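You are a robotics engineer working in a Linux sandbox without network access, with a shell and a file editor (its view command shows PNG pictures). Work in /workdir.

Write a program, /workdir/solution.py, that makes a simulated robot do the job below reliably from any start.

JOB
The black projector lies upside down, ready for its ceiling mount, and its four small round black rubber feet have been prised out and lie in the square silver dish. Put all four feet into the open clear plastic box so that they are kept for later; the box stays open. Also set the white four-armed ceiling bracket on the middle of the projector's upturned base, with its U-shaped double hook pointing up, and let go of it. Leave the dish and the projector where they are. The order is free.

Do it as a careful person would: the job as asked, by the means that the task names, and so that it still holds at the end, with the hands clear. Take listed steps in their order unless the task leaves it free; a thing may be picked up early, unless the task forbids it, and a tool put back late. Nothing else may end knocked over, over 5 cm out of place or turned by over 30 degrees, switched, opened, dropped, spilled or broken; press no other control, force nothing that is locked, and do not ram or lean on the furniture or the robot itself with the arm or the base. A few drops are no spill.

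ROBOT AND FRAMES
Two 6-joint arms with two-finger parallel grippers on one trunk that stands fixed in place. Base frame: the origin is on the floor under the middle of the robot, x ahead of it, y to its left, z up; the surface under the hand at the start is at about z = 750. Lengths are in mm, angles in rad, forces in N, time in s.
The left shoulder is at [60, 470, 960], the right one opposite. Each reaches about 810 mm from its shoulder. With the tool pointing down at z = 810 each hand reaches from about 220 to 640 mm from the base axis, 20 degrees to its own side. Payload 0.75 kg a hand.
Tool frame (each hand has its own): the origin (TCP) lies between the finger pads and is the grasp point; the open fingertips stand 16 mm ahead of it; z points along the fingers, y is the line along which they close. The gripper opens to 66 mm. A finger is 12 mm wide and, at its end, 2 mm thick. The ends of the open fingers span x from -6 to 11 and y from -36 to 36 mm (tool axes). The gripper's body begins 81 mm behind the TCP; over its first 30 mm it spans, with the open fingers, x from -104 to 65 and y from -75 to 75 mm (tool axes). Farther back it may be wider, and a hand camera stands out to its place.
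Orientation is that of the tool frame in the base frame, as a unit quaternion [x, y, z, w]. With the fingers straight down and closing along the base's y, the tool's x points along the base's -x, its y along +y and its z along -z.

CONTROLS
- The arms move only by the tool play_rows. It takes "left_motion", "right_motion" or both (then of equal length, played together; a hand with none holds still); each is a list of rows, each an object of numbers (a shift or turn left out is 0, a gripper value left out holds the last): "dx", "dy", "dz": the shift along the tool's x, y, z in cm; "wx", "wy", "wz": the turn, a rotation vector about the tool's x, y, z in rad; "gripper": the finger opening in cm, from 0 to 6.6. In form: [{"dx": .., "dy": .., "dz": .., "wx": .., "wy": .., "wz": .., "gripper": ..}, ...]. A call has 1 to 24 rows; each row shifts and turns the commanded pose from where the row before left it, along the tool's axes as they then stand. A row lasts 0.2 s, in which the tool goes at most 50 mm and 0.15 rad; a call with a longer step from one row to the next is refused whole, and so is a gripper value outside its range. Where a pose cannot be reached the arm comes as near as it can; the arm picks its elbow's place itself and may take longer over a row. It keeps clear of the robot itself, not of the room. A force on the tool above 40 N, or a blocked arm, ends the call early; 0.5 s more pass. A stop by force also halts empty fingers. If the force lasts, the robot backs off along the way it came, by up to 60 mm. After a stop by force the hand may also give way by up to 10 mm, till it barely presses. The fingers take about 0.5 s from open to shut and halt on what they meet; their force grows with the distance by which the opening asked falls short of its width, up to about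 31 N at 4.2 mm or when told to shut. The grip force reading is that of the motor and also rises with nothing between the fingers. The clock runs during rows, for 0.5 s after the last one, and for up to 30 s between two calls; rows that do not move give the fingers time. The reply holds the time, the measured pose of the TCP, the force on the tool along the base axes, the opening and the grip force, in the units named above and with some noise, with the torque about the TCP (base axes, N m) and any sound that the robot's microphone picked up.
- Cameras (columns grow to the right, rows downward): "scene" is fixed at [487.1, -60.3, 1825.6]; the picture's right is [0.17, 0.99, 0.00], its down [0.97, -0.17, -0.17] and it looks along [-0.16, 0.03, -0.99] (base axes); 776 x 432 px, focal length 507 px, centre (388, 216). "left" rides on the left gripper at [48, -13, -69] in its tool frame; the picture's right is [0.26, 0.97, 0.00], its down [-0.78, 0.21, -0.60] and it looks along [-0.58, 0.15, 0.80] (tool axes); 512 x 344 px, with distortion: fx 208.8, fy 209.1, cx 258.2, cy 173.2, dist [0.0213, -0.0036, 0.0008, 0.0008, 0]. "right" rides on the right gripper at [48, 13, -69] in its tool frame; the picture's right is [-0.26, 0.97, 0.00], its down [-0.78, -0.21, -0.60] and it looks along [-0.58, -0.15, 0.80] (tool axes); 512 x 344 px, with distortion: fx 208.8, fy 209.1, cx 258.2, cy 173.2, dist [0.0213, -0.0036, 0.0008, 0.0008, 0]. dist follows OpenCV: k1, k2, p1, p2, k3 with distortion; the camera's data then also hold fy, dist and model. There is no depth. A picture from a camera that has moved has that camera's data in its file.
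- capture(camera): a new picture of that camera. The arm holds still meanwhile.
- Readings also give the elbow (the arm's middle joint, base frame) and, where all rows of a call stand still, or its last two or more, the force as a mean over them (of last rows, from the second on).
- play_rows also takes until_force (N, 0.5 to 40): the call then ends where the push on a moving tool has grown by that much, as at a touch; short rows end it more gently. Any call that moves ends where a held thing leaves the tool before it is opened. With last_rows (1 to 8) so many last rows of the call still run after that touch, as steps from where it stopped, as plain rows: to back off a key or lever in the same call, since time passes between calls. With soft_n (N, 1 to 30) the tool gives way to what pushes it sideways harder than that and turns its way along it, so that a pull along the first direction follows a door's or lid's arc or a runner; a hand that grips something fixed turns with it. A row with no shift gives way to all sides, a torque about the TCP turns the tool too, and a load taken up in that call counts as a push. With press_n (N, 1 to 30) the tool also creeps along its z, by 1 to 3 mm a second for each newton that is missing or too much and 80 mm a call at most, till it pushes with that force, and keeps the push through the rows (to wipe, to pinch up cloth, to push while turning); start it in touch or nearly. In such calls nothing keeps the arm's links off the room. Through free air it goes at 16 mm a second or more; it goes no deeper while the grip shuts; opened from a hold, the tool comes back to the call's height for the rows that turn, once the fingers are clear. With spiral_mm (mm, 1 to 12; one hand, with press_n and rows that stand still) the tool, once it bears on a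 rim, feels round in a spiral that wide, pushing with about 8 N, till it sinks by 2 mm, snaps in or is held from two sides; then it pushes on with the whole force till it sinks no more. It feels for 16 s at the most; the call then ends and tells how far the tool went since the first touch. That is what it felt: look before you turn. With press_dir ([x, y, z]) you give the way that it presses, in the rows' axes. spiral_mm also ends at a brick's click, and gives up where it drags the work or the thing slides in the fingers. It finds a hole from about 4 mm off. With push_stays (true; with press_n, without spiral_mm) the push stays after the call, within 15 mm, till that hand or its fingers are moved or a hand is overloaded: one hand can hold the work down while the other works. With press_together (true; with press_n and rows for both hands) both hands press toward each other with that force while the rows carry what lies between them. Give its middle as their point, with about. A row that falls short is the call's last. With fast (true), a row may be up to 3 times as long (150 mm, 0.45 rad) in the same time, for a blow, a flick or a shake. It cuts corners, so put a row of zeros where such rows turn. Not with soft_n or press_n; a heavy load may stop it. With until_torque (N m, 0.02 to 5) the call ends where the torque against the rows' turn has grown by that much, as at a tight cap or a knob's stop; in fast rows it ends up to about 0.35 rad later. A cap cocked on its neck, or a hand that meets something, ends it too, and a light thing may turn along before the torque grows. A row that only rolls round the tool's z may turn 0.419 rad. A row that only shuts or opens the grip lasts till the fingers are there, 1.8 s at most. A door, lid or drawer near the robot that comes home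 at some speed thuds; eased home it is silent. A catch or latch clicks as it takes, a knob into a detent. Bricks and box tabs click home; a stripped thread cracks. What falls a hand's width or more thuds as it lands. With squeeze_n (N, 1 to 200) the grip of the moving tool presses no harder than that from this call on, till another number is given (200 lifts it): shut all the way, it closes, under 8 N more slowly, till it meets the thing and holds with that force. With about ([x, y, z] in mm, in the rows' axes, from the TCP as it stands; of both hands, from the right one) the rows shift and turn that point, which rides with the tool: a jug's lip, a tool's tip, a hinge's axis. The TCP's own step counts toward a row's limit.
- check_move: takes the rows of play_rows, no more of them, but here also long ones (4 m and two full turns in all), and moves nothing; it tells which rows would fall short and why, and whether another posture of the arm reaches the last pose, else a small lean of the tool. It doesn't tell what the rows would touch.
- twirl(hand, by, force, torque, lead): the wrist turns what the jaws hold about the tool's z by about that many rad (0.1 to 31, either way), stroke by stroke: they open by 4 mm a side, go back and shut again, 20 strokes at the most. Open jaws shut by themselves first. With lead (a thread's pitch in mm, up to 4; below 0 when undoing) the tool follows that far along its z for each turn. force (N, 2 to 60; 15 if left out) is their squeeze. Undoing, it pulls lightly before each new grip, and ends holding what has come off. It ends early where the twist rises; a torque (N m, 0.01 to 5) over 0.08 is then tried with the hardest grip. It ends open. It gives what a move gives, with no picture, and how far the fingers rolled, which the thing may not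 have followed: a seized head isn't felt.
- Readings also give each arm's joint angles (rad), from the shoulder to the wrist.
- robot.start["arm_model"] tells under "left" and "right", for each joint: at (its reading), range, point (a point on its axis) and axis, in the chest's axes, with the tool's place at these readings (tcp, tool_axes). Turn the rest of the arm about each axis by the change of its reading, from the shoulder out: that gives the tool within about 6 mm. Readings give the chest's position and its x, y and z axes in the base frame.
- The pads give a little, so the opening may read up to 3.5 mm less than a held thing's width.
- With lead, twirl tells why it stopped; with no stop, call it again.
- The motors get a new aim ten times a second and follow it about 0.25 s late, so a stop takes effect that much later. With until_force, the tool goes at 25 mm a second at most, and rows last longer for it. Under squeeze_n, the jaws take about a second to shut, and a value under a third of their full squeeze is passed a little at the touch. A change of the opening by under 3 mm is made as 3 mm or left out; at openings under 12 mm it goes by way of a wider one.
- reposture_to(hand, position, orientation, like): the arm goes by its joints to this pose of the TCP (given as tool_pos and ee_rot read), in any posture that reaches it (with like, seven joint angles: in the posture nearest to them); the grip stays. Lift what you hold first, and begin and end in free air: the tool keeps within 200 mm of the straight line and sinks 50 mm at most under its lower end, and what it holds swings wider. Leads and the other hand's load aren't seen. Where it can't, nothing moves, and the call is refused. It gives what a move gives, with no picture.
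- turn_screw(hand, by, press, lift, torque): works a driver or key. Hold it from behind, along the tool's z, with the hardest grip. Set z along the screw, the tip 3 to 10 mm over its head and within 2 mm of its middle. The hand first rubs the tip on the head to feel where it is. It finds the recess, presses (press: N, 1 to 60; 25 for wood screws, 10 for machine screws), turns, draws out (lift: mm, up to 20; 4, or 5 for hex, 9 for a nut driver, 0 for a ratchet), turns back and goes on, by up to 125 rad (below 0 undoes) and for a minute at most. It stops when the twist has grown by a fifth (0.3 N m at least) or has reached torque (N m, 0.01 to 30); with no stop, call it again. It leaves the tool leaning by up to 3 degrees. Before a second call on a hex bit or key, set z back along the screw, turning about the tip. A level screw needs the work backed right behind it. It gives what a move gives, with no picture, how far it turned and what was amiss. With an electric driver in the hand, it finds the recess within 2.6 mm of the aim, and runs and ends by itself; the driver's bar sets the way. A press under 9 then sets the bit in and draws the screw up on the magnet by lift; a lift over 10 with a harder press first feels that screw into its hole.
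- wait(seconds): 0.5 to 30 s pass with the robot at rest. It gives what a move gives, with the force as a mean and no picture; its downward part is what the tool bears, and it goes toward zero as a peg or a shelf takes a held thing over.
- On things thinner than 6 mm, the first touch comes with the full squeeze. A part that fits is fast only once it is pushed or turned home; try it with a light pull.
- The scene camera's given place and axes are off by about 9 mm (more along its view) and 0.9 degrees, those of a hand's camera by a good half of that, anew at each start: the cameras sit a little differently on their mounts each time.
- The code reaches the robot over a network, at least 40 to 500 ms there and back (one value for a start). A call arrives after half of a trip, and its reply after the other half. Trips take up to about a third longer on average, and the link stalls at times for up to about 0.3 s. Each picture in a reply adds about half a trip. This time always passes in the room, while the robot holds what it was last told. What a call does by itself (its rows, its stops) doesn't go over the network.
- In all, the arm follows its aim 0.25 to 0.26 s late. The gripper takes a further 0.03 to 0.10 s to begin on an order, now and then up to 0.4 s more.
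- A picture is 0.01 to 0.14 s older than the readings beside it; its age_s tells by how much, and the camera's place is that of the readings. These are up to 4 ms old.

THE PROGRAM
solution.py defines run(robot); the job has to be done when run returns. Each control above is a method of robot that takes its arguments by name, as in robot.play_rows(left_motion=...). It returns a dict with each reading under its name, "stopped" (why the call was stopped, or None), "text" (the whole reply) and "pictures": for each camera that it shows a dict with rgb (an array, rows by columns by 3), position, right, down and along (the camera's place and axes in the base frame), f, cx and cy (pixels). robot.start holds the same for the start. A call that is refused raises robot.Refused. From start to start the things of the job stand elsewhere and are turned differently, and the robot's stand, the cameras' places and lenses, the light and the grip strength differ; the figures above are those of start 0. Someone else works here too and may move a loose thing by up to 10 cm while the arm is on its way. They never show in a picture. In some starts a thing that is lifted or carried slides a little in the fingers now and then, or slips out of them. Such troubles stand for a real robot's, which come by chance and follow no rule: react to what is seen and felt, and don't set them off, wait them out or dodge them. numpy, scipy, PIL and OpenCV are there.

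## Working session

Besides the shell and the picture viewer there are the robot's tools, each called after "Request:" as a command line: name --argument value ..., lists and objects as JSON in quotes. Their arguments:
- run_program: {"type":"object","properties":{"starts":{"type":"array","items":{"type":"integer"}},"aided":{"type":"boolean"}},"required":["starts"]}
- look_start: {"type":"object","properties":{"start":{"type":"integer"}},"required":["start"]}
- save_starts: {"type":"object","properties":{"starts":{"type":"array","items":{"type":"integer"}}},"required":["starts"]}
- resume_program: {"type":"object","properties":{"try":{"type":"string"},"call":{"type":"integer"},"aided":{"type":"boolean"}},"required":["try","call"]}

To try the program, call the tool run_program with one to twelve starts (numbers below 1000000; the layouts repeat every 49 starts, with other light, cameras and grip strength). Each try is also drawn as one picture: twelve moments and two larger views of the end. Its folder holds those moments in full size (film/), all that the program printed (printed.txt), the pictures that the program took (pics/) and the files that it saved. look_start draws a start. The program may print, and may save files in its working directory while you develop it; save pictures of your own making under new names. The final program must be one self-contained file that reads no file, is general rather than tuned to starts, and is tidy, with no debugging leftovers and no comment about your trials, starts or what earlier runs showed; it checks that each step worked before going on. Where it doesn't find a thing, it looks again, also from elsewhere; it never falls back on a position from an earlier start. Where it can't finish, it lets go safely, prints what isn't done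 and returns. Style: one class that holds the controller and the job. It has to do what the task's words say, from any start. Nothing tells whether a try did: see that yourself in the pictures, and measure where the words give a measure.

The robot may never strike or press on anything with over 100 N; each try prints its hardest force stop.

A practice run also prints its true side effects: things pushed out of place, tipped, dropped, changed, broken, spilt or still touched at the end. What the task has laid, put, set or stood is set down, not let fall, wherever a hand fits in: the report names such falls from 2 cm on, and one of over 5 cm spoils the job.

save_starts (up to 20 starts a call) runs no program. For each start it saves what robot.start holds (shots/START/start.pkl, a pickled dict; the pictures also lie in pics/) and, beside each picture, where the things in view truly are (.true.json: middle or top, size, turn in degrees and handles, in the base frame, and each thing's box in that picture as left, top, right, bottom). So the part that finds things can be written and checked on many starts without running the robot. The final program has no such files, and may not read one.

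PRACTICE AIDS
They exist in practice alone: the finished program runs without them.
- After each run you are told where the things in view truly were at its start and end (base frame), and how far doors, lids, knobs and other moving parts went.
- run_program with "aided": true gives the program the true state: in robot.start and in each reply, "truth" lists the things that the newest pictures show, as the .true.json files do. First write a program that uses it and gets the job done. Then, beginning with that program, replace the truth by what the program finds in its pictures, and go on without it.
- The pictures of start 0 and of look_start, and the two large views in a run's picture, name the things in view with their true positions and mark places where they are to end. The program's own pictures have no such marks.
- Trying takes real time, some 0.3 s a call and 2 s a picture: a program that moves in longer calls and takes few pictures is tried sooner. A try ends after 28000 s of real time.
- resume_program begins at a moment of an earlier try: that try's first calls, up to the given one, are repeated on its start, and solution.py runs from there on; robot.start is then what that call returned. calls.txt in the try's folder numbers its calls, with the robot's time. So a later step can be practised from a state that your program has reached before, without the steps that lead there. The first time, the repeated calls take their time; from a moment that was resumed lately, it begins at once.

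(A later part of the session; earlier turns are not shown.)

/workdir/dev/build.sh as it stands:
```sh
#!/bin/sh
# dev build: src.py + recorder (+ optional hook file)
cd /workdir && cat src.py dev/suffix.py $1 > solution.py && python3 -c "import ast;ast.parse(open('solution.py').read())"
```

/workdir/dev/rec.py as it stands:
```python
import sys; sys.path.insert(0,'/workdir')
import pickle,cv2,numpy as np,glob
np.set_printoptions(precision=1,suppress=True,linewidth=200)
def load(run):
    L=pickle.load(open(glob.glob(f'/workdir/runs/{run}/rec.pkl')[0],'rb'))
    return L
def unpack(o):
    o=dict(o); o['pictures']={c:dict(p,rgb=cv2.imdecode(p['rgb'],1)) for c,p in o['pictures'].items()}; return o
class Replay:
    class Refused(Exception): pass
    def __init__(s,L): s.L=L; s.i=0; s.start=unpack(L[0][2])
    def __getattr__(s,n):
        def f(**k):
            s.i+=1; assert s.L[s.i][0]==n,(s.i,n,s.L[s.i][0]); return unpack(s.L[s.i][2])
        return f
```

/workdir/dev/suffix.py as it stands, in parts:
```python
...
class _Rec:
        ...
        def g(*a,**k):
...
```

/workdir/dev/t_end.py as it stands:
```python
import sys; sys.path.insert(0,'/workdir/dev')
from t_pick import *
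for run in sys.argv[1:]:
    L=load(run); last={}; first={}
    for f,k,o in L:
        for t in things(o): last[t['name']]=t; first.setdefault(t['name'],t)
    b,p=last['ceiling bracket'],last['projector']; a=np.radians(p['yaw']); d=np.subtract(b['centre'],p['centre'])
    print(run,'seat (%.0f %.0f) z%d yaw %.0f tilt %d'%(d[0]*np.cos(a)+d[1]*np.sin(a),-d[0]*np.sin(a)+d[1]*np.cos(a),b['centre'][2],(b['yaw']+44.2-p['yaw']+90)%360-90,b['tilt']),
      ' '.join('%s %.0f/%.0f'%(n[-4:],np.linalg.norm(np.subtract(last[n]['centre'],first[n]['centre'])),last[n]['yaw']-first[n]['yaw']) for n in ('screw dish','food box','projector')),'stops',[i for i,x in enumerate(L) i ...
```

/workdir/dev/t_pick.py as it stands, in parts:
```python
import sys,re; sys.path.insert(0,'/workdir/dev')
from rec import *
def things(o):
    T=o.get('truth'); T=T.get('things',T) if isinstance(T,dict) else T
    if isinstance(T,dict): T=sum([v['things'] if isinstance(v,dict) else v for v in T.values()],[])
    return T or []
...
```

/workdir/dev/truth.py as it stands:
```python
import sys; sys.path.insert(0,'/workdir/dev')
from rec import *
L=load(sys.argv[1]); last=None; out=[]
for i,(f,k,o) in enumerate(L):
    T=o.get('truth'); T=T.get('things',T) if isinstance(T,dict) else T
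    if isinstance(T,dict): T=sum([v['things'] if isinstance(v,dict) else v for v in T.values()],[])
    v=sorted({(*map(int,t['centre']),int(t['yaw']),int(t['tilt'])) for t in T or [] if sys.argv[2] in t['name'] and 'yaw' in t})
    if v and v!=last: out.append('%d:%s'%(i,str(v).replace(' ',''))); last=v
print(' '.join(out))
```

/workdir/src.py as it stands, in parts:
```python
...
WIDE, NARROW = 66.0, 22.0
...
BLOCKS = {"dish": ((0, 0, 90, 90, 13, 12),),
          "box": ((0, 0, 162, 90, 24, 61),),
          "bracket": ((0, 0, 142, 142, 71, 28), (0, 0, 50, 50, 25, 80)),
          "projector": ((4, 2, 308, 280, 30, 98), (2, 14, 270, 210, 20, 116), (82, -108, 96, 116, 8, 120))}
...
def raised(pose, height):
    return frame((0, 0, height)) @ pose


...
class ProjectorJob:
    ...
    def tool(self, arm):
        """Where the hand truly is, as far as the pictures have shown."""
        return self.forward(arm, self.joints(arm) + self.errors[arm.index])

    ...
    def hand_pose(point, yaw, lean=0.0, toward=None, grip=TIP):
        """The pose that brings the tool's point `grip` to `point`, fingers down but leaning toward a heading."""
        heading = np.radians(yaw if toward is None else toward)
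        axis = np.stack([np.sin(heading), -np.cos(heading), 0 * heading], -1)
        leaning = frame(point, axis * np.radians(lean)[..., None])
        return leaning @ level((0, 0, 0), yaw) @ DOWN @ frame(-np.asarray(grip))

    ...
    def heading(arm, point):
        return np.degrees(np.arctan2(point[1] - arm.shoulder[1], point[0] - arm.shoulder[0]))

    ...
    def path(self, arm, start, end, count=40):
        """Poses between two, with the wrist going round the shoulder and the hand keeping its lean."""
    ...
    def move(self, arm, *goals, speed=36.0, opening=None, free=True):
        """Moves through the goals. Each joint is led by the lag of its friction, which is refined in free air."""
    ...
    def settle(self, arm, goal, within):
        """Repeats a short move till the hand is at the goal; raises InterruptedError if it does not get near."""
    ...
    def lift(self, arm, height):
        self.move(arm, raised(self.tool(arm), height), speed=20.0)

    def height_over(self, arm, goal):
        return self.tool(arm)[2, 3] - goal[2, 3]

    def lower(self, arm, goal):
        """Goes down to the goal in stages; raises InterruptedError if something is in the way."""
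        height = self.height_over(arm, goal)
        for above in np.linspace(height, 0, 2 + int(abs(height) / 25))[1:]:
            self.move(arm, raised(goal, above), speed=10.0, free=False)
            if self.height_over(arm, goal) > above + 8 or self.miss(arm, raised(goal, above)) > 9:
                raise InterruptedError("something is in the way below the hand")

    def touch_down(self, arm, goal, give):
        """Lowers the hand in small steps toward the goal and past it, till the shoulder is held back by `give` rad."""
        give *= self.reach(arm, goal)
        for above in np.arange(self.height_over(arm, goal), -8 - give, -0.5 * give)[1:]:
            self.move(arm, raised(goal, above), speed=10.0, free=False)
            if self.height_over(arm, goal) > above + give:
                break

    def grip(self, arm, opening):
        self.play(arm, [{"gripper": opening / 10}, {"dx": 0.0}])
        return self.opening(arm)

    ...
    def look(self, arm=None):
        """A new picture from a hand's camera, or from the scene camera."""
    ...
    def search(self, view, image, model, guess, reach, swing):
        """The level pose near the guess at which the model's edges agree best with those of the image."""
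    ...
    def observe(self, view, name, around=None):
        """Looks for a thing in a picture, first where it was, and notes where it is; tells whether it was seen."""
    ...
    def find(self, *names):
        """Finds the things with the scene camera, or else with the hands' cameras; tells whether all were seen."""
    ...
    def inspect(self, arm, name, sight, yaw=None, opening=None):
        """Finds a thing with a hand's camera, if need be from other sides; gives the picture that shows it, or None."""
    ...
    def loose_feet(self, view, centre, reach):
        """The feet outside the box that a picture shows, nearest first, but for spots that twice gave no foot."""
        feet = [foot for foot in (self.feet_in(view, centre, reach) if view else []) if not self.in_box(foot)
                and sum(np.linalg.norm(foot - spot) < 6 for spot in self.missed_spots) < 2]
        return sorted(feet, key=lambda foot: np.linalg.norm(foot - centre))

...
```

Request:
run_program --starts '[17,4,9,31,19,27]' --aided true

```text
start 17: the program ran to its end; ended at 250 s after 129 calls; force stops 0; side effects: none; picture: runs/018_start17/film.png
truly, at the start (base frame, mm): rubber foot middle [312.0, -32.0, 756.0], turned -90.0 degrees; food box middle [360.0, -176.0, 780.0], turned 5.0 degrees; rubber foot middle [312.0, -68.0, 756.0], turned -90.0 degrees; rubber foot middle [348.0, -32.0, 756.0], turned -90.0 degrees; rubber foot middle [348.0, -68.0, 756.0], turned -90.0 degrees; ceiling bracket middle [560.0, -150.0, 775.0], turned -90.0 degrees; projector middle [438.0, 233.0, 810.0], turned -49.0 degrees; screw dish middle [330.0, -50.0, 756.0], turned -90.0 degrees; tilt foot middle [375.0, 159.0, 857.0], turned -49.0 degrees; lens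 cap middle [373.0, 70.0, 822.0], turned -49.0 degrees; focus ring middle [380.0, 77.0, 822.0], turned to 20.0 degrees (shut 0.0, open 120.0); first bracket arm middle [481.0, -135.0, 767.0], slid to 0.0 (shut -46.0, open 24.0); first arm pivot middle [502.0, -147.0, 774.0], turned to 0.0 degrees (shut -60.0, open 40.0); bracket yoke middle [560.0, -150.0, 792.0], turned to 0.0 degrees (shut 0.0, open 360.0); dust filter middle [368.0, 360.0, 817.0], turned -49.0 degrees; second bracket arm middle [544.0, -67.0, 767.0], slid to -0.0 (shut -48.0, open 22.0)
truly, at the end (base frame, mm): rubber foot middle [384.0, -183.0, 757.0], turned -96.0 degrees; food box middle [360.0, -176.0, 780.0], turned 5.0 degrees; rubber foot middle [336.0, -181.0, 757.0], turned -91.0 degrees; rubber foot middle [367.0, -178.0, 757.0], turned 0.0 degrees; ceiling bracket middle [560.0, -150.0, 775.0], turned -90.0 degrees; projector middle [438.0, 233.0, 810.0], turned -49.0 degrees; screw dish middle [329.0, -51.0, 756.0], turned -90.0 degrees; lid middle [380.0, -600.0, 763.0], turned -90.0 degrees; dust filter middle [368.0, 360.0, 817.0], turned -49.0 degrees
truly, parts that move: focus ring turns from 0 (shut) to 120 (open) degrees: 20 at the start, 20 to 20 on the way, 20 at the end; first bracket arm slides from -46 (shut) to 24 (open) mm: 0 at the start, 0 to 0 on the way, 0 at the end; first arm pivot turns from -60 (shut) to 40 (open) degrees: 0 at the start, 0 to 0 on the way, 0 at the end; bracket yoke turns from 0 (shut) to 360 (open) degrees: 0 at the start, 0 to 0 on the way, 0 at the end; second bracket arm slides from -48 (shut) to 22 (open) mm: -0 at the start, -0 to -0 on the way, -0 at the end; fourth arm pivot turns from -60 (shut) to 40 (open) degrees: -0 at the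 start, -0 to -0 on the way, -0 at the end; second arm pivot turns from -60 (shut) to 40 (open) degrees: 0 at the start, 0 to 0 on the way, 0 at the end; fourth bracket arm slides from -48 (shut) to 22 (open) mm: 0 at the start, 0 to 0 on the way, 0 at the end
Not done: the bracket was not seen on the middle of the projector.
calls 130 seated False cpu 11 feet 4

start 4: the program ran to its end; ended at 1196 s after 611 calls; force stops 0; side effects: none; picture: runs/018_start4/film.png
truly, at the start (base frame, mm): rubber foot middle [312.0, 18.0, 756.0], turned -90.0 degrees; food box middle [307.0, -223.0, 780.0], turned 163.0 degrees; rubber foot middle [312.0, -18.0, 756.0], turned -90.0 degrees; rubber foot middle [348.0, 18.0, 756.0], turned -90.0 degrees; rubber foot middle [348.0, -18.0, 756.0], turned -90.0 degrees; ceiling bracket middle [560.0, -100.0, 775.0], turned -90.0 degrees; projector middle [340.0, 236.0, 810.0], turned -90.0 degrees; screw dish middle [330.0, 0.0, 756.0], turned -90.0 degrees; tilt foot middle [244.0, 220.0, 857.0], turned -90.0 degrees; focus ring middle [195.0, 154.0, 822.0], turned to 20.0 degrees (shut 0.0, open 120.0); lens cap middle [185.0, 154.0, 822.0], turned -90.0 degrees; lid middle [380.0, -550.0, 763.0], turned -90.0 degrees; first bracket arm middle [481.0, -85.0, 767.0], slid to 0.0 (shut -46.0, open 24.0); dust filter middle [369.0, 379.0, 817.0], turned -90.0 degrees; video lead plug middle [620.0, -520.0, 755.0], turned 0.0 degrees; second bracket arm middle [544.0, -17.0, 767.0], slid to -0.0 (shut -48.0, open 22.0)
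truly, at the end (base frame, mm): food box middle [307.0, -223.0, 780.0], turned 163.0 degrees; ceiling bracket middle [354.0, 235.0, 889.0], turned 47.0 degrees; projector middle [340.0, 236.0, 810.0], turned -90.0 degrees; screw dish middle [336.0, -5.0, 756.0], turned -93.0 degrees; lid middle [380.0, -550.0, 763.0], turned -90.0 degrees; dust filter middle [369.0, 379.0, 817.0], turned -90.0 degrees; third bracket arm middle [310.0, 288.0, 884.0], slid to -0.0 (shut -34.0, open 36.0); third arm pivot middle [314.0, 277.0, 890.0], turned to 1.1 degrees (shut -60.0, open 40.0); fourth bracket arm middle [398.0, 306.0, 878.0], slid to -0.0 (shut -48.0, open 22.0); fourth arm pivot middle [393.0, 281.0, 885.0], turned to 1.3 degrees (shut -60.0, open 40.0); bracket yoke middle [355.0, 235.0, 906.0], turned to -0.3 degrees (shut 0.0, open 360.0); tilt foot middle [244.0, 220.0, 857.0], turned -90.0 degrees
truly, parts that move: focus ring turns from 0 (shut) to 120 (open) degrees: 20 at the start, 20 to 20 on the way, 20 at the end; first bracket arm slides from -46 (shut) to 24 (open) mm: 0 at the start, 0 to 0 on the way, -0 at the end; second bracket arm slides from -48 (shut) to 22 (open) mm: -0 at the start, -0 to -0 on the way, 0 at the end; bracket yoke turns from 0 (shut) to 360 (open) degrees: 0 at the start, -0.3 to 0.4 on the way, -0.3 at the end; fourth bracket arm slides from -48 (shut) to 22 (open) mm: 0 at the start, 0 to 0 on the way, -0 at the end; third bracket arm slides from -34 (shut) to 36 (open) mm: -0 at the start, -0.1 to -0 on the way, -0 at the end; first arm pivot turns from -60 (shut) to 40 (open) degrees: 0 at the start, -3.9 to 0.5 on the way, -2.8 at the end; second arm pivot turns from -60 (shut) to 40 (open) degrees: 0 at the start, -0.4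 to 0.4 on the way, 0.4 at the end
stow_foot was cut short: the dish came up with the foot
stow_foot was cut short: the dish came up with the foot
stow_foot was cut short: the dish came up with the foot
stow_foot was cut short: the dish came up with the foot
stow_foot was cut short: the dish came up with the foot
calls 612 seated True cpu 46 feet 4

start 9: the program ran to its end; ended at 323 s after 182 calls; force stops 0; side effects: none; picture: runs/018_start9/film.png
truly, at the start (base frame, mm): food box middle [258.0, -309.0, 780.0], turned -111.0 degrees; rubber foot middle [298.0, -32.0, 756.0], turned -90.0 degrees; rubber foot middle [298.0, -68.0, 756.0], turned -90.0 degrees; ceiling bracket middle [510.0, -150.0, 775.0], turned -90.0 degrees; projector middle [409.0, 294.0, 810.0], turned -81.0 degrees; screw dish middle [280.0, -50.0, 756.0], turned -90.0 degrees; lens cap middle [269.0, 189.0, 822.0], turned -81.0 degrees; focus ring middle [278.0, 190.0, 822.0], turned to 20.0 degrees (shut 0.0, open 120.0); tilt foot middle [317.0, 263.0, 857.0], turned -81.0 degrees; fourth arm pivot middle [513.0, -210.0, 774.0], turned to -0.0 degrees (shut -60.0, open 40.0); fourth bracket arm middle [526.0, -233.0, 767.0], slid to 0.0 (shut -48.0, open 22.0); bracket yoke middle [510.0, -149.0, 792.0], turned to 0.0 degrees (shut 0.0, open 360.0); first arm pivot middle [452.0, -147.0, 774.0], turned to 0.0 degrees (shut -60.0, open 40.0); first bracket arm middle [431.0, -135.0, 767.0], slid to 0.0 (shut -46.0, open 24.0); third bracket arm middle [579.0, -159.0, 767.0], slid to -0.0 (shut -34.0, open 36.0); second arm pivot middle [507.0, -89.0, 774.0], turned to 0.0 degrees (shut -60.0, open 40.0)
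truly, at the end (base frame, mm): food box middle [258.0, -309.0, 780.0], turned -111.0 degrees; ceiling bracket middle [424.0, 295.0, 889.0], turned -125.0 degrees; projector middle [409.0, 294.0, 810.0], turned -81.0 degrees; screw dish middle [280.0, -47.0, 756.0], turned -89.0 degrees; lid middle [330.0, -600.0, 763.0], turned -90.0 degrees; first bracket arm middle [367.0, 352.0, 884.0], slid to -0.0 (shut -46.0, open 24.0); dust filter middle [416.0, 439.0, 817.0], turned -81.0 degrees; first arm pivot middle [378.0, 331.0, 890.0], turned to 0.4 degrees (shut -60.0, open 40.0); second bracket arm middle [458.0, 372.0, 880.0], slid to -0.0 (shut -48.0, open 22.0); second arm pivot middle [456.0, 347.0, 887.0], turned to 0.1 degrees (shut -60.0, open 40.0); bracket yoke middle [425.0, 295.0, 906.0], turned to 0.6 degrees (shut 0.0, open 360.0); tilt foot middle [317.0, 263.0, 857.0], turned -81.0 degrees; fourth arm pivot middle [392.0, 244.0, 889.0], turned to -0.0 degrees (shut -60.0, open 40.0); video lead plug middle [570.0, -570.0, 755.0], turned 0.0 degrees; third arm pivot middle [470.0, 260.0, 885.0], turned to -0.5 degrees (shut -60.0, open 40.0); fourth bracket arm middle [390.0, 218.0, 882.0], slid to 0.0 (shut -48.0, open 22.0)
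truly, parts that move: focus ring turns from 0 (shut) to 120 (open) degrees: 20 at the start, 20 to 20 on the way, 20 at the end; fourth arm pivot turns from -60 (shut) to 40 (open) degrees: -0 at the start, -0 to -0 on the way, -0 at the end; fourth bracket arm slides from -48 (shut) to 22 (open) mm: 0 at the start, 0 to 0 on the way, 0 at the end; bracket yoke turns from 0 (shut) to 360 (open) degrees: 0 at the start, 0 to 2 on the way, 0.6 at the end; first arm pivot turns from -60 (shut) to 40 (open) degrees: 0 at the start, -0.1 to 0.4 on the way, 0.4 at the end; first bracket arm slides from -46 (shut) to 24 (open) mm: 0 at the start, -0.1 to 0 on the way, -0 at the end; third bracket arm slides from -34 (shut) to 36 (open) mm: -0 at the start, -0 to -0 on the way, 0 at the end; second arm pivot turns from -60 (shut) to 40 (open) degrees: 0 at the start, 0 to 0.1 on the way, 0.1 at the end
calls 183 seated True cpu 23 feet 4

start 31: the program ran to its end; ended at 398 s after 185 calls; force stops 1, the hardest at 40 N; side effects: none; picture: runs/018_start31/film.png
truly, at the start (base frame, mm): rubber foot middle [362.0, -82.0, 756.0], turned -90.0 degrees; food box middle [368.0, -416.0, 780.0], turned -166.0 degrees; rubber foot middle [362.0, -118.0, 756.0], turned -90.0 degrees; rubber foot middle [398.0, -82.0, 756.0], turned -90.0 degrees; rubber foot middle [398.0, -118.0, 756.0], turned -90.0 degrees; ceiling bracket middle [610.0, -200.0, 775.0], turned -90.0 degrees; projector middle [574.0, 207.0, 810.0], turned -104.0 degrees; screw dish middle [380.0, -100.0, 756.0], turned -90.0 degrees; lens cap middle [404.0, 164.0, 822.0], turned -104.0 degrees; focus ring middle [413.0, 162.0, 822.0], turned to 20.0 degrees (shut 0.0, open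 120.0); tilt foot middle [477.0, 214.0, 857.0], turned -104.0 degrees; first arm pivot middle [552.0, -197.0, 774.0], turned to 0.0 degrees (shut -60.0, open 40.0); first bracket arm middle [531.0, -185.0, 767.0], slid to 0.0 (shut -46.0, open 24.0); bracket yoke middle [610.0, -200.0, 792.0], turned to 0.0 degrees (shut 0.0, open 360.0); fourth arm pivot middle [613.0, -261.0, 774.0], turned to -0.0 degrees (shut -60.0, open 40.0); fourth bracket arm middle [626.0, -283.0, 767.0], slid to 0.0 (shut -48.0, open 22.0)
truly, at the end (base frame, mm): rubber foot middle [346.0, -416.0, 757.0], turned 118.0 degrees; food box middle [368.0, -416.0, 780.0], turned -166.0 degrees; rubber foot middle [361.0, -419.0, 757.0], turned 148.0 degrees; rubber foot middle [392.0, -409.0, 757.0], turned 147.0 degrees; rubber foot middle [374.0, -407.0, 757.0], turned 148.0 degrees; ceiling bracket middle [591.0, 200.0, 893.0], turned 24.0 degrees; projector middle [574.0, 207.0, 810.0], turned -104.0 degrees; screw dish middle [381.0, -101.0, 756.0], turned -90.0 degrees; lid middle [430.0, -650.0, 763.0], turned -90.0 degrees
truly, parts that move: focus ring turns from 0 (shut) to 120 (open) degrees: 20 at the start, 20 to 20 on the way, 20 at the end; first arm pivot turns from -60 (shut) to 40 (open) degrees: 0 at the start, -0.2 to 0.5 on the way, 0.2 at the end; first bracket arm slides from -46 (shut) to 24 (open) mm: 0 at the start, 0 to 0 on the way, 0 at the end; bracket yoke turns from 0 (shut) to 360 (open) degrees: 0 at the start, -0.4 to 0.1 on the way, -0.4 at the end; fourth arm pivot turns from -60 (shut) to 40 (open) degrees: -0 at the start, -0.1 to 2.6 on the way, 2.6 at the end; fourth bracket arm slides from -48 (shut) to 22 (open) mm: 0 at the start, 0 to 0 on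 the way, -0 at the end; second bracket arm slides from -48 (shut) to 22 (open) mm: -0 at the start, -0 to 0.1 on the way, 0.1 at the end; second arm pivot turns from -60 (shut) to 40 (open) degrees: 0 at the start, -2.5 to 0.6 on the way, -2.5 at the end
move_bracket was cut short: stopped in row 11 (left hand): the force on the tool passed its limit at 40 N (the readings are from after the stop); the commanded pose is now the measured one
calls 186 seated True cpu 17 feet 4

start 19: the program ran to its end; ended at 386 s after 167 calls; force stops 0; side effects: none; picture: runs/018_start19/film.png
truly, at the start (base frame, mm): food box middle [382.0, -177.0, 780.0], turned 66.0 degrees; rubber foot middle [348.0, -18.0, 756.0], turned -90.0 degrees; ceiling bracket middle [560.0, -100.0, 775.0], turned -90.0 degrees; projector middle [386.0, 277.0, 810.0], turned -88.0 degrees; screw dish middle [330.0, 0.0, 756.0], turned -90.0 degrees; tilt foot middle [291.0, 258.0, 857.0], turned -88.0 degrees; dust filter middle [411.0, 420.0, 817.0], turned -88.0 degrees; first arm pivot middle [502.0, -97.0, 774.0], turned to 0.0 degrees (shut -60.0, open 40.0); first bracket arm middle [481.0, -85.0, 767.0], slid to 0.0 (shut -46.0, open 24.0); bracket yoke middle [560.0, -100.0, 792.0], turned to 0.0 degrees (shut 0.0, open 360.0); fourth arm pivot middle [563.0, -161.0, 774.0], turned to -0.0 degrees (shut -60.0, open 40.0); fourth bracket arm middle [576.0, -183.0, 767.0], slid to 0.0 (shut -48.0, open 22.0); second bracket arm middle [544.0, -17.0, 767.0], slid to -0.0 (shut -48.0, open 22.0); second arm pivot middle [557.0, -40.0, 774.0], turned to 0.0 degrees (shut -60.0, open 40.0); third arm pivot middle [618.0, -103.0, 774.0], turned to -0.0 degrees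 (shut -60.0, open 40.0); third bracket arm middle [629.0, -109.0, 767.0], slid to -0.0 (shut -34.0, open 36.0)
truly, at the end (base frame, mm): food box middle [382.0, -177.0, 780.0], turned 66.0 degrees; rubber foot middle [391.0, -154.0, 757.0], turned -174.0 degrees; ceiling bracket middle [400.0, 278.0, 889.0], turned 48.0 degrees; projector middle [386.0, 277.0, 810.0], turned -88.0 degrees; screw dish middle [330.0, 1.0, 756.0], turned -90.0 degrees; lid middle [380.0, -550.0, 763.0], turned -90.0 degrees; dust filter middle [411.0, 420.0, 817.0], turned -88.0 degrees; third bracket arm middle [355.0, 330.0, 884.0], slid to -0.1 (shut -34.0, open 36.0); third arm pivot middle [359.0, 319.0, 890.0], turned to -0.3 degrees (shut -60.0, open 40.0); fourth bracket arm middle [444.0, 350.0, 880.0], slid to -0.0 (shut -48.0, open 22.0); fourth arm pivot middle [438.0, 325.0, 887.0], turned to -0.3 degrees (shut -60.0, open 40.0); bracket yoke middle [401.0, 278.0, 906.0], turned to -0.0 degrees (shut 0.0, open 360.0); tilt foot middle [290.0, 258.0, 857.0], turned -88.0 degrees; second arm pivot middle [363.0, 231.0, 889.0], turned to 0.3 degrees (shut -60.0, open 40.0)
truly, parts that move: first arm pivot turns from -60 (shut) to 40 (open) degrees: 0 at the start, 0 to 0.6 on the way, 0 at the end; first bracket arm slides from -46 (shut) to 24 (open) mm: 0 at the start, 0 to 0 on the way, 0 at the end; bracket yoke turns from 0 (shut) to 360 (open) degrees: 0 at the start, 0 to 0.4 on the way, -0 at the end; fourth arm pivot turns from -60 (shut) to 40 (open) degrees: -0 at the start, -0.3 to -0 on the way, -0.3 at the end; fourth bracket arm slides from -48 (shut) to 22 (open) mm: 0 at the start, 0 to 0 on the way, -0 at the end; second bracket arm slides from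 -48 (shut) to 22 (open) mm: -0 at the start, -0 to -0 on the way, 0 at the end; second arm pivot turns from -60 (shut) to 40 (open) degrees: 0 at the start, -0.1 to 0.3 on the way, 0.3 at the end; third arm pivot turns from -60 (shut) to 40 (open) degrees: -0 at the start, -0.3 to -0 on the way, -0.3 at the end
calls 168 seated True cpu 19 feet 4

start 27: the program ran to its end; ended at 343 s after 158 calls; force stops 0; side effects: none; picture: runs/018_start27/film.png
truly, at the start (base frame, mm): rubber foot middle [312.0, 18.0, 756.0], turned -90.0 degrees; food box middle [353.0, -169.0, 780.0], turned -114.0 degrees; rubber foot middle [312.0, -18.0, 756.0], turned -90.0 degrees; rubber foot middle [348.0, 18.0, 756.0], turned -90.0 degrees; rubber foot middle [348.0, -18.0, 756.0], turned -90.0 degrees; ceiling bracket middle [560.0, -100.0, 775.0], turned -90.0 degrees; projector middle [438.0, 276.0, 810.0], turned -78.0 degrees; screw dish middle [330.0, 0.0, 756.0], turned -90.0 degrees; lens cap middle [303.0, 164.0, 822.0], turned -78.0 degrees; focus ring middle [312.0, 166.0, 822.0], turned to 20.0 degrees (shut 0.0, open 120.0); tilt foot middle [347.0, 240.0, 857.0], turned -78.0 degrees; first bracket arm middle [481.0, -85.0, 767.0], slid to 0.0 (shut -46.0, open 24.0); first arm pivot middle [502.0, -97.0, 774.0], turned to 0.0 degrees (shut -60.0, open 40.0); bracket yoke middle [560.0, -99.0, 792.0], turned to 0.0 degrees (shut 0.0, open 360.0); second arm pivot middle [557.0, -39.0, 774.0], turned to 0.0 degrees (shut -60.0, open 40.0); fourth arm pivot middle [563.0, -160.0, 774.0], turned to -0.0 degrees (shut -60.0, open 40.0)
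truly, at the end (base frame, mm): rubber foot middle [349.0, -160.0, 757.0], turned -136.0 degrees; food box middle [353.0, -169.0, 780.0], turned -114.0 degrees; rubber foot middle [351.0, -178.0, 757.0], turned -156.0 degrees; rubber foot middle [363.0, -149.0, 757.0], turned -115.0 degrees; ceiling bracket middle [457.0, 273.0, 889.0], turned 59.0 degrees; projector middle [438.0, 276.0, 810.0], turned -78.0 degrees; screw dish middle [327.0, 6.0, 756.0], turned -89.0 degrees; lid middle [380.0, -550.0, 763.0], turned -90.0 degrees; dust filter middle [438.0, 421.0, 817.0], turned -78.0 degrees; third bracket arm middle [404.0, 317.0, 878.0], slid to -0.0 (shut -34.0, open 36.0); third arm pivot middle [409.0, 306.0, 885.0], turned to 0.4 degrees (shut -60.0, open 40.0); fourth bracket arm middle [487.0, 352.0, 884.0], slid to -0.0 (shut -48.0, open 22.0); fourth arm pivot middle [486.0, 326.0, 890.0], turned to 0.1 degrees (shut -60.0, open 40.0); bracket yoke middle [456.0, 272.0, 906.0], turned to -0.3 degrees (shut 0.0, open 360.0); tilt foot middle [347.0, 240.0, 857.0], turned -78.0 degrees
truly, parts that move: focus ring turns from 0 (shut) to 120 (open) degrees: 20 at the start, 20 to 20 on the way, 20 at the end; first bracket arm slides from -46 (shut) to 24 (open) mm: 0 at the start, 0 to 0.1 on the way, 0 at the end; first arm pivot turns from -60 (shut) to 40 (open) degrees: 0 at the start, 0 to 1.7 on the way, 0.1 at the end; bracket yoke turns from 0 (shut) to 360 (open) degrees: 0 at the start, -0.5 to 0 on the way, -0.3 at the end; second arm pivot turns from -60 (shut) to 40 (open) degrees: 0 at the start, 0 to 0.9 on the way, 0.9 at the end; fourth arm pivot turns from -60 (shut) to 40 (open) degrees: -0 at the start, -0.8 to 0.1 on the way, 0.1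 at the end; second bracket arm slides from -48 (shut) to 22 (open) mm: -0 at the start, -0 to -0 on the way, 0 at the end; fourth bracket arm slides from -48 (shut) to 22 (open) mm: 0 at the start, 0 to 0 on the way, -0 at the end
calls 159 seated True cpu 14 feet 4
```

```bash
cd /workdir && R="018_start17 018_start4 018_start9 018_start31 018_start19 018_start27"; python3 dev/t_end.py $R; python3 dev/t_pick.py 018_start17 018_start9 018_start31 018_start27 | sed 's/ 22\.[0-9]>[0-9.]*//g'; python3 dev/t_pick.py 018_start4 | sed 's/ 22\.[0-9]>[0-9.]*//g' | cut -c1-170 | head -14; grep -h ", 12, 5)" runs/018_start*/trace.txt | sed 's/.*> \([0-9.]*\)\/\([0-9.]*\))/\1 \2/' | paste - - | awk '{printf "%s/%s:%s/%s ", $1,$2,$3,$4}'; echo; tail -12 runs/018_start17/trace.txt | cut -c1-140
```

```text
018_start17 seat (369 -159) z775 yaw 3 tilt 0 dish 1/0  box 0/0 ctor 0/0 stops []
018_start4 seat (1 14) z889 yaw 181 tilt 4 dish 8/-3  box 0/0 ctor 0/0 stops []
018_start9 seat (1 15) z889 yaw 0 tilt 3 dish 3/1  box 0/0 ctor 0/0 stops []
018_start31 seat (3 18) z893 yaw 172 tilt 0 dish 1/0  box 0/0 ctor 0/0 stops [151]
018_start19 seat (-1 14) z889 yaw 180 tilt 3 dish 1/0  box 0/0 ctor 0/0 stops []
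018_start27 seat (7 18) z889 yaw 181 tilt 4 dish 7/1  box 0/0 ctor 0/0 stops []
018_start17 
8 True: t0.0 8.0>8.5 6.9>7.1 5.4>4.9 3.9>1.9 2.4>2.6 0.9>1.1 -0.6>1.1 -2.1>0.9 -3.7>0.3 1.6>1.2 D(0,-1,0) G8.8 16.1>14.5
36 False: t0.0
44 True: t0.0 8.0>7.8 6.3>5.8 4.8>4.8 3.3>3.3 1.8>2.8 0.3>1.8 -1.2>1.8 3.0>2.8 G9.0 17.8>17.1
70 True: t0.0 8.0>8.4 8.0>7.6 6.1>7.1 4.6>5.1 3.2>3.7 1.7>1.4 0.2>0.7 -1.3>0.7 -2.8>0.6 1.9>2.7 1.2>2.7 0.7>0.9 G9.0 15.9>16.2
100 True: t0.0 8.0>7.9 6.5>6.0 5.0>5.5 3.6>3.1 2.2>2.7 0.7>1.2 -0.7>1.2 -2.1>0.8 1.9>3.1 D(-1,0,0) 1.2>1.9 G9.0 16.9>17.9
018_start9 
9 True: t0.0 8.0>8.9 8.0>8.4 6.9>6.9 5.5>6.0 4.0>4.5 2.6>2.6 1.1>1.3 -0.3>1.1 -1.8>0.1 -3.2>0.2 D(0,1,0) 1.4>0.7 G8.8 15.7>12.1
35 False: t0.0 8.0>8.2 8.0>7.0 5.5>7.0 4.0>5.5 2.5>5.5 6.7>5.5 G0.0 D(-1,0,0) 20.5>21.0
49 True: t0.0 8.0>10.9 8.0>7.4 5.9>7.4 4.4>5.4 2.9>3.6 1.4>2.4 -0.1>1.6 -1.6>1.1 -3.1>0.6 1.9>1.7 D(0,1,0) G8.8 16.9>15.5
74 True: t0.0 8.0>9.6 8.0>9.1 7.8>8.7 6.4>5.9 5.0>4.5 3.7>3.7 2.3>2.7 1.0>1.4 -0.4>0.5 D(0,-1,0) -1.7>0.5 -3.1>0.5 D(1,2,0) 1.7>0.9 D(-1,-1,0) G8.8 16.0>14.6
101 True: t0.0 8.0>8.7 7.3>6.1 5.9>5.7 4.5>2.0 3.1>2.4 1.7>1.7 0.3>1.0 D(1,1,0) -1.1>0.5 -2.5>0.6 1.7>1.5 G8.8 16.5>17.3
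018_start31 
8 True: t0.0 8.0>7.3 5.7>7.0 4.2>6.5 2.6>2.8 1.1>1.8 -0.5>1.3 -2.0>1.3 2.5>3.9 1.8>3.9 1.3>2.3 G9.0 17.9>18.1
34 True: t0.0 8.0>7.1 5.6>4.4 4.1>4.8 2.7>1.0 1.2>1.0 -0.3>0.9 D(0,-1,0) -1.8>0.9 -3.3>0.9 2.1>1.9 G8.7 16.9>16.5
59 True: t0.0 8.0>7.4 5.9>6.1 4.4>3.7 3.0>2.7 1.5>2.7 0.0>0.2 -1.4>0.3 -2.9>0.5 D(1,0,0) 1.7>2.9 1.0>1.7 G9.0 17.0>18.7
85 True: t0.0 8.0>8.1 8.0>7.0 8.0>9.3 7.9>8.1 6.5>4.4 5.2>5.9 3.8>2.6 2.4>3.1 1.0>0.7 -0.4>-0.2 -1.8>0.3 -3.2>-0.2 D(1,1,0) 1.0>2.1 D(-1,0,0) 0.3>0.3 D(0,-1,0) G9.0 15.2>15.6
018_start27 
8 True: t0.0 8.0>11.0 8.0>7.3 5.7>3.7 4.0>2.3 2.3>2.9 0.6>0.3 -1.1>0.6 -2.8>0.9 2.0>0.3 G9.0 16.4>11.6
32 True: t0.0 8.0>7.4 5.7>5.2 4.1>6.2 2.5>1.4 0.9>2.0 -0.8>1.3 -2.4>1.9 3.2>2.3 G9.0 D(-4,4,0) 16.7>18.4
55 True: t0.0 8.0>7.5 5.9>6.2 4.2>2.8 2.6>3.7 0.9>1.7 -0.8>1.7 D(0,1,0) -2.4>1.7 D(1,0,0) 2.9>3.1 G8.6 18.1>19.7
78 True: t0.0 8.0>5.6 8.0>5.9 4.3>4.5 2.7>4.5 1.2>0.9 -0.4>1.4 D(0,1,0) -2.0>1.4 2.6>3.5 1.9>2.5 G9.0 18.0>21.0
018_start4 
8 False: t20.0 8.5>9.3 8.5>9.0 7.4>7.7 5.7>8.1 4.0>7.9 9.1>7.0 G0.0 D(1,1,0) 21.7>19.3
22 True: t0.0 8.0>6.7 8.0>8.6 7.0>8.3 5.4>5.7 3.8>5.7 2.1>1.8 0.5>2.4 -1.1>1.3 -2.7>1.3 2.5>1.3 G8.9 16.3>14.3
47 47  pick_foot(R, [315.1, 16.4, 754.0]) CUT the dish came up with the foot: t20.0 8.0>6.7 5.2>3.9 3.6>4.4 2.0>0.7 0.5>1.3 -1.1>1.8 -2.7>1.2 2.5>1.6 G8.9 17.0>18.4
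67 True: t10.0 8.5>7.8 6.1>5.9 4.5>5.0 2.9>3.0 1.3>2.7 -0.4>2.0 -2.0>2.8 D(0,1,0) 4.0>4.1 G8.9 19.6>20.2
90 False: t20.0 8.5>7.9 6.2>6.5 4.5>4.0 2.8>4.3 D(0,-1,0) 1.1>3.5 D(0,1,0) -0.6>3.9 D(1,1,0) 5.1>7.5 D(-1,-1,0) 4.4>5.5 G0.0 D(2,3,0) 21.8>25.9
106 True: t2.5 8.1>7.4 5.7>7.2 4.0>4.0 2.2>4.2 0.5>5.2 6.4>3.7 G8.9 D(0,-1,0) 18.1>16.4 D(1,0,13)
136 136  pick_foot(R, [356.2, 18.9, 754.0]) CUT the dish came up with the foot: t2.5 8.1>5.9 4.1>5.8 2.4>3.0 0.7>1.9 -1.0>1.7 -2.8>1.6 D(1,0,0) 2.9>4.2 D(0,1,0) 2.2>5.3 1
156 156  pick_foot(R, [317.3, -15.0, 754.0]) CUT the dish came up with the foot: t10.0 8.5>9.7 8.2>8.2 6.6>6.7 5.0>3.7 3.5>4.0 1.9>2.4 0.3>2.5 D(0,1,0) -1.2>3.2 D(1,1,0) 
176 True: t10.0 8.5>9.2 7.6>9.1 6.0>7.7 4.5>4.2 2.9>2.0 1.3>2.7 D(1,0,0) -0.3>2.3 -1.9>2.9 4.1>4.6 G8.9 20.3>22.7
200 True: t5.0 8.1>10.0 8.1>8.3 6.6>5.8 4.9>3.8 3.2>3.6 1.5>2.5 -0.3>2.6 -2.0>2.1 3.3>2.5 D(0,1,0) G9.2 D(0,-2,0) 17.5>15.9 D(-1,0,14)
233 False: t5.0 8.1>9.3 7.6>8.2 5.9>5.8 4.1>5.3 2.4>2.1 0.7>2.7 -1.1>4.1 D(0,1,0) 5.3>4.5 G0.0 D(1,2,0)
249 True: t5.0 8.1>9.7 8.0>5.6 6.3>6.3 4.5>2.3 D(-1,0,0) 2.8>4.0 1.1>2.1 -0.7>2.3 D(1,0,0) -2.4>3.0 4.2>3.8 G8.9 18.7>19.8 D(1,1,16)
282 True: t5.0 8.1>8.7 8.1>7.9 6.2>6.4 4.5>4.6 2.7>2.5 1.0>3.7 -0.7>2.1 -2.5>2.1 D(1,1,0) 3.3>3.6 G8.9 D(0,-1,0) 18.6>17.7 D(0,0,14)
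0.25/0.25:0.14/0.21 0.25/0.26:0.13/0.20 0.21/0.21:0.10/0.15 0.33/0.37:0.00/0.32 0.40/0.50:0.23/0.38 0.43/0.58:0.11/0.51 0.67/0.67:0.39/0.61 0.56/0.56:0.19/0.55 0.50/0.58:0.26/0.54 0.43/0.56:0.17/0.52 0.54/0.55:0.40/0.52 0.48/0.48:0.36/0.42 0.48/0.48:0.23/0.42 0.46/0.60:0.35/0.54 0.49/0.49:0.15/0.50 0.45/0.45:0.38/0.38 0.29/0.35:0.05/0.27 0.17/0.49:0.30/0.43 0.43/0.44:0.21/0.40 0.32/0.43:0.30/0.33 0.19/0.48:0.25/0.43 0.25/0.40:0.31/0.35 0.45/0.45:0.35/0.40 0.32/0.44:0.33/0.38 0.33/0.45:0.33/0.40 0.27/0.45:0.27/0.42 0.13/0.45:0.29/0.39 0.36/0.45:0.32/0.38 0.33/0.44:0.35/0.39 0.26/0.45:0.33/0.39 0.35/0.39:0.35/0.35 0.35/0.39:0.35/0.35 0.35/0.39:0.35/0.35 0.19/0.40:0.19/0.31 0.56/0.56:0.32/0.54 0.50/0.50:0.17/0.43 0.46/0.46:0.33/0.40 0.43/0.54:0.12/0.52 
128   survey() -> (projector, box, dish, bracket)
128    move(R, <264.2 -611.5 1066.3 y-20.0 t0.0>) -> None err [0.3, 0.7, 0.1] rot 0.4 lag [[-2, -2, 2, 5, -3, 0], [0, 2, 4, 0, -6, -5]] g 65
130    match(viewS, projector, <436.6 232.9 750.0 y-49.3 t0.0>, 20, 10) -> fit(<436.8 233.0 749.7 y-49.4 t0.7> 0.89/1.00)
130    learn(viewS, projector) -> None now <436.1 233.0 750.0 y-49.3 t0.0> errs [-5.4, 0.1, -19.0, -0.2, -0.4, 0.3]
130    match(viewS, box, <359.8 -178.9 750.0 y5.5 t0.0>, 20, 10) -> fit(<359.6 -179.5 749.5 y5.1 t0.1> 1.00/1.00)
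130    learn(viewS, box) -> None now <359.8 -179.3 750.0 y5.2 t0.0> errs [-5.4, 0.0, -19.0, -0.2, -0.4, 0.3]
130    match(viewS, dish, <330.0 -51.2 750.0 y-0.1 t0.0>, 20, 10) -> fit(<329.1 -53.8 751.0 y0.3 t0.2> 0.90/1.00)
130    learn(viewS, dish) -> None now <328.6 -52.0 750.0 y0.1 t0.0> errs [-6.2, -0.0, -19.3, -0.2, -0.4, 0.4]
130    match(viewS, bracket, <560.5 -152.6 750.0 y-46.0 t0.0>, 20, 10) -> fit(<560.5 -152.6 750.1 y-46.0 t0.1> 0.98/1.00)
130    learn(viewS, bracket) -> None now <560.5 -152.5 750.0 y-46.0 t0.0> errs [-6.1, -0.0, -19.3, -0.2, -0.4, 0.4]
130  bracket_seated() -> False
130  plan_carry() -> None
```

```bash
cd /workdir && python3 - <<'EOF'
import sys,re; sys.path.insert(0,'/workdir/dev')
from t_pick import *
L=load('018_start4'); lines=open('/workdir/runs/018_start4/trace.txt').read().split('\n')
def st(i,p):
    T=things(L[i][2]); d=[t for t in T if 'dish' in t['name']]; f=[t for t in T if 'rubber' in t['name']]
    f=min(f,key=lambda t:np.linalg.norm(np.subtract(t['centre'][:2],p[:2]))) if f else None
    return 'd%s f%s'%(d and (*map(int,d[0]['centre']),int(d[0]['tilt'])),f and (*map(int,f['centre']),int(f.get('tilt',-1))))
for n,l in enumerate(lines):
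    if 'pick_foot' in l:
        p=eval(re.search(r'\[.*?\]',l)[0]); g=[x for x in lines[n+1:n+40] if 'grip(R, 0)' in x or 'pick_foot' in x or 'stow_foot' in x][0]
        if 'grip' not in g: print(l[:60]); continue
        c=int(g.split()[0]); pin=[x for x in lines[n:n+40] if 'pinch' in x][0]; m=[re.search(r'> ([0-9.]+)/',x)[1] for x in lines[n:n+40] if ', 12, 5)' in x][:2]
        print(c,re.search(r'<(.*?)>',pin)[1],'G',g.split()[-1],st(c,p).replace(' ',''),'->',st(c+1,p).replace(' ',''),*m,'CUT' if 'CUT' in l else '')
EOF
grep "put_foot" runs/018_start4/trace.txt | cut -c1-50 | tr -s ' ' | tr '\n' ';'; python3 dev/truth.py 018_start4 dish | tr ' ' '\n' | awk -F: '$1>=118 && $1<=136' | tr '\n' ' '
```

```text
16 350.4 12.9 770.8 y58.9 t20.0 G 0.0 d(331,1,756,0)f(350,19,757,8) -> d(331,1,756,0)f(350,19,757,0) 
34 355.5 -19.6 770.3 y-3.0 t0.0 G 8.9 d(331,1,756,0)f(349,-17,757,0) -> d(331,1,756,0)f(349,-16,768,1) 0.29 0.05 
59 319.0 -17.9 770.3 y0.5 t0.0 G 8.9 d(331,1,756,0)f(313,-17,757,0) -> d(331,1,756,0)f(313,-16,773,0) 0.17 0.30 CUT
77 348.7 -10.8 770.8 y57.8 t10.0 G 8.9 d(331,2,756,0)f(347,-12,757,0) -> d(331,2,756,0)f(348,-11,772,0) 0.43 0.21 
100 351.9 16.4 770.8 y59.0 t20.0 G 0.0 d(333,5,756,0)f(354,22,757,0) -> d(333,5,756,0)f(354,22,757,0) 
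114 359.8 19.8 770.4 y-1.1 t2.5 G 8.9 d(333,4,756,0)f(354,21,757,0) -> d(334,4,769,1)f(355,21,770,0) 0.32 0.30 
148 360.4 19.6 770.4 y-1.2 t2.5 G 8.9 d(333,4,756,0)f(355,21,757,0) -> d(334,6,774,1)f(356,22,775,0) 0.19 0.25 CUT
168 318.3 -14.1 770.8 y60.5 t10.0 G 8.9 d(333,7,756,0)f(317,-13,757,2) -> d(333,7,756,0)f(316,-14,770,2) 0.25 0.31 CUT
187 320.5 -13.4 770.8 y60.3 t10.0 G 8.9 d(334,7,756,0)f(319,-13,757,1) -> d(334,7,756,0)f(319,-13,774,1) 0.45 0.35 
211 361.0 21.5 770.4 y-1.2 t5.0 G 9.2 d(334,6,756,0)f(355,23,757,0) -> d(333,6,770,0)f(355,23,770,0) 0.32 0.33 
243 363.6 20.8 770.4 y-1.4 t5.0 G 0.0 d(337,9,756,0)f(358,26,757,0) -> d(337,9,756,0)f(358,26,757,0) 
260 363.6 23.5 770.4 y-1.3 t5.0 G 8.9 d(337,9,756,0)f(358,26,757,0) -> d(338,10,772,1)f(359,27,773,0) 0.33 0.33 
293 365.9 23.4 770.4 y-1.5 t5.0 G 8.9 d(339,8,756,0)f(360,25,757,0) -> d(339,8,770,1)f(360,25,771,0) 0.27 0.27 
325 367.8 22.8 770.4 y-1.5 t5.0 G 8.9 d(339,7,756,0)f(360,24,757,0) -> d(339,8,775,1)f(361,25,776,0) 0.13 0.29 CUT
344 371.8 22.2 770.4 y-2.1 t5.0 G 8.9 d(342,5,756,0)f(363,21,757,0) -> d(341,3,766,0)f(362,20,767,0) 0.36 0.32 
374 371.9 21.4 770.4 y-2.1 t5.0 G 0.0 d(341,4,756,0)f(363,21,757,0) -> d(341,4,756,0)f(363,21,757,0) 
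451 371.4 19.9 770.4 y-2.1 t2.5 G 8.9 d(342,5,756,0)f(363,21,757,0) -> d(341,3,766,0)f(362,20,766,0) 0.33 0.35 
482 372.6 19.2 770.4 y-2.2 t2.5 G 8.9 d(342,2,756,0)f(363,18,757,0) -> d(341,0,765,0)f(362,17,766,1) 0.26 0.33 CUT
501 371.0 17.2 770.7 y27.7 t10.0 G 8.9 d(342,1,756,0)f(364,17,757,0) -> d(343,3,770,1)f(365,19,771,0) 0.35 0.35 
532 370.6 15.5 770.7 y27.7 t10.0 G 8.9 d(340,-2,756,0)f(362,14,757,0) -> d(340,-2,768,1)f(362,14,769,0) 0.35 0.35 
564 371.4 13.0 770.7 y27.5 t7.5 G 8.9 d(341,-5,756,0)f(362,11,757,0) -> d(340,-5,768,1)f(362,11,769,0) 0.35 0.35 
598 370.3 12.4 770.4 y17.5 t2.5 G 8.9 d(336,-5,756,0)f(360,10,757,3) -> d(336,-5,756,0)f(360,9,770,3) 0.19 0.19 
 37 put_foot(R) -> True; 80 put_foot(R) -> True;117 put_foot(R) -> False;190 put_foot(R) -> True;214 put_foot(R) -> False;263 put_foot(R) -> False;296 put_foot(R) -> False;347 put_foot(R) -> False;454 put_foot(R) -> False;504 put_foot(R) -> False;535 put_foot(R) -> False;567 put_foot(R) -> False;601 put_foot(R) -> True;120:[(338,-251,843,23,2)] 122:[(235,-617,1048,-110,2)] 124:[(235,-618,1049,-110,2)] 125:[(287,-259,843,-57,1)] 126:[(288,-259,843,-57,1)] 127:[(233,-621,1050,-110,2)] 129:[(333,4,782,-91,1)] 130:[(334,4,782,-91,1)] 131:[(332,4,756,-91,0)] 
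```

```bash
cd /workdir && cat > dev/h_stick.py <<'EOF'
def _things(o):
    T=o.get('truth'); T=T.get('things',T) if isinstance(T,dict) else T
    if isinstance(T,dict): T=sum([v['things'] if isinstance(v,dict) else v for v in T.values()],[])
    return T or []
def _hook(J):
    def go():
        J.find(*BLOCKS); arm=J.arms[0]
        v=J.inspect(arm,'dish',(-10,0,100),opening=WIDE); d=J.things['dish'][:3,3]
        foot=J.loose_feet(v,d+[20,20,0],60)[0]
        for yaw,above,op in [(0,0,0),(0,1.5,0),(0,3,0),(0,0,7),(-45,0,0),(-90,0,0),(-90,1.5,0),(0,2,0),(0,0,0)]:
            g=J.hand_pose(foot,yaw,2.5,J.heading(arm,foot))
            J.move(arm,raised(g,22),opening=NARROW); J.settle(arm,raised(g,22),4); v=J.look(arm); J.observe(v,'dish'); foot=J.loose_feet(v,foot,60)[0]
            g=J.hand_pose(foot,yaw,2.5,J.heading(arm,foot)); J.settle(arm,raised(g,8),1.6); J.touch_down(arm,g,0.006); h=J.height_over(arm,g); fl=raised(g,h)
            for k in range(4 if above else 0):
                J.move(arm,raised(fl,above),speed=10.,free=False)
                if abs(J.height_over(arm,fl)-above)<0.6: break
            at=J.tool(arm); h2=J.height_over(arm,fl); w=J.grip(arm,op); J.lift(arm,12); J.look(arm); T=_things(J.reading)
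            D=[t['centre'] for t in T if 'dish' in t['name']][0]; F=min([t['centre'] for t in T if 'rubber' in t['name']],key=lambda c:np.linalg.norm(c[:2]-foot[:2]))
            print(yaw,op,'floor %.1f +%.1f w%.1f'%(h,h2,w),'dish',*map(int,D),'foot',*map(int,F))
            J.lower(arm,raised(at,1)); J.grip(arm,NARROW)
    J.run=go
EOF
dev/build.sh dev/h_stick.py; sed -n 100,135p runs/018_start4/calls.txt | cut -c1-60 | head -8
```

```text
100 181.0 s play_rows
101 182.7 s play_rows
102 184.8 s play_rows
103 187.2 s play_rows
104 189.3 s play_rows
105 189.5 s capture
106 193.9 s play_rows
107 194.1 s capture
```

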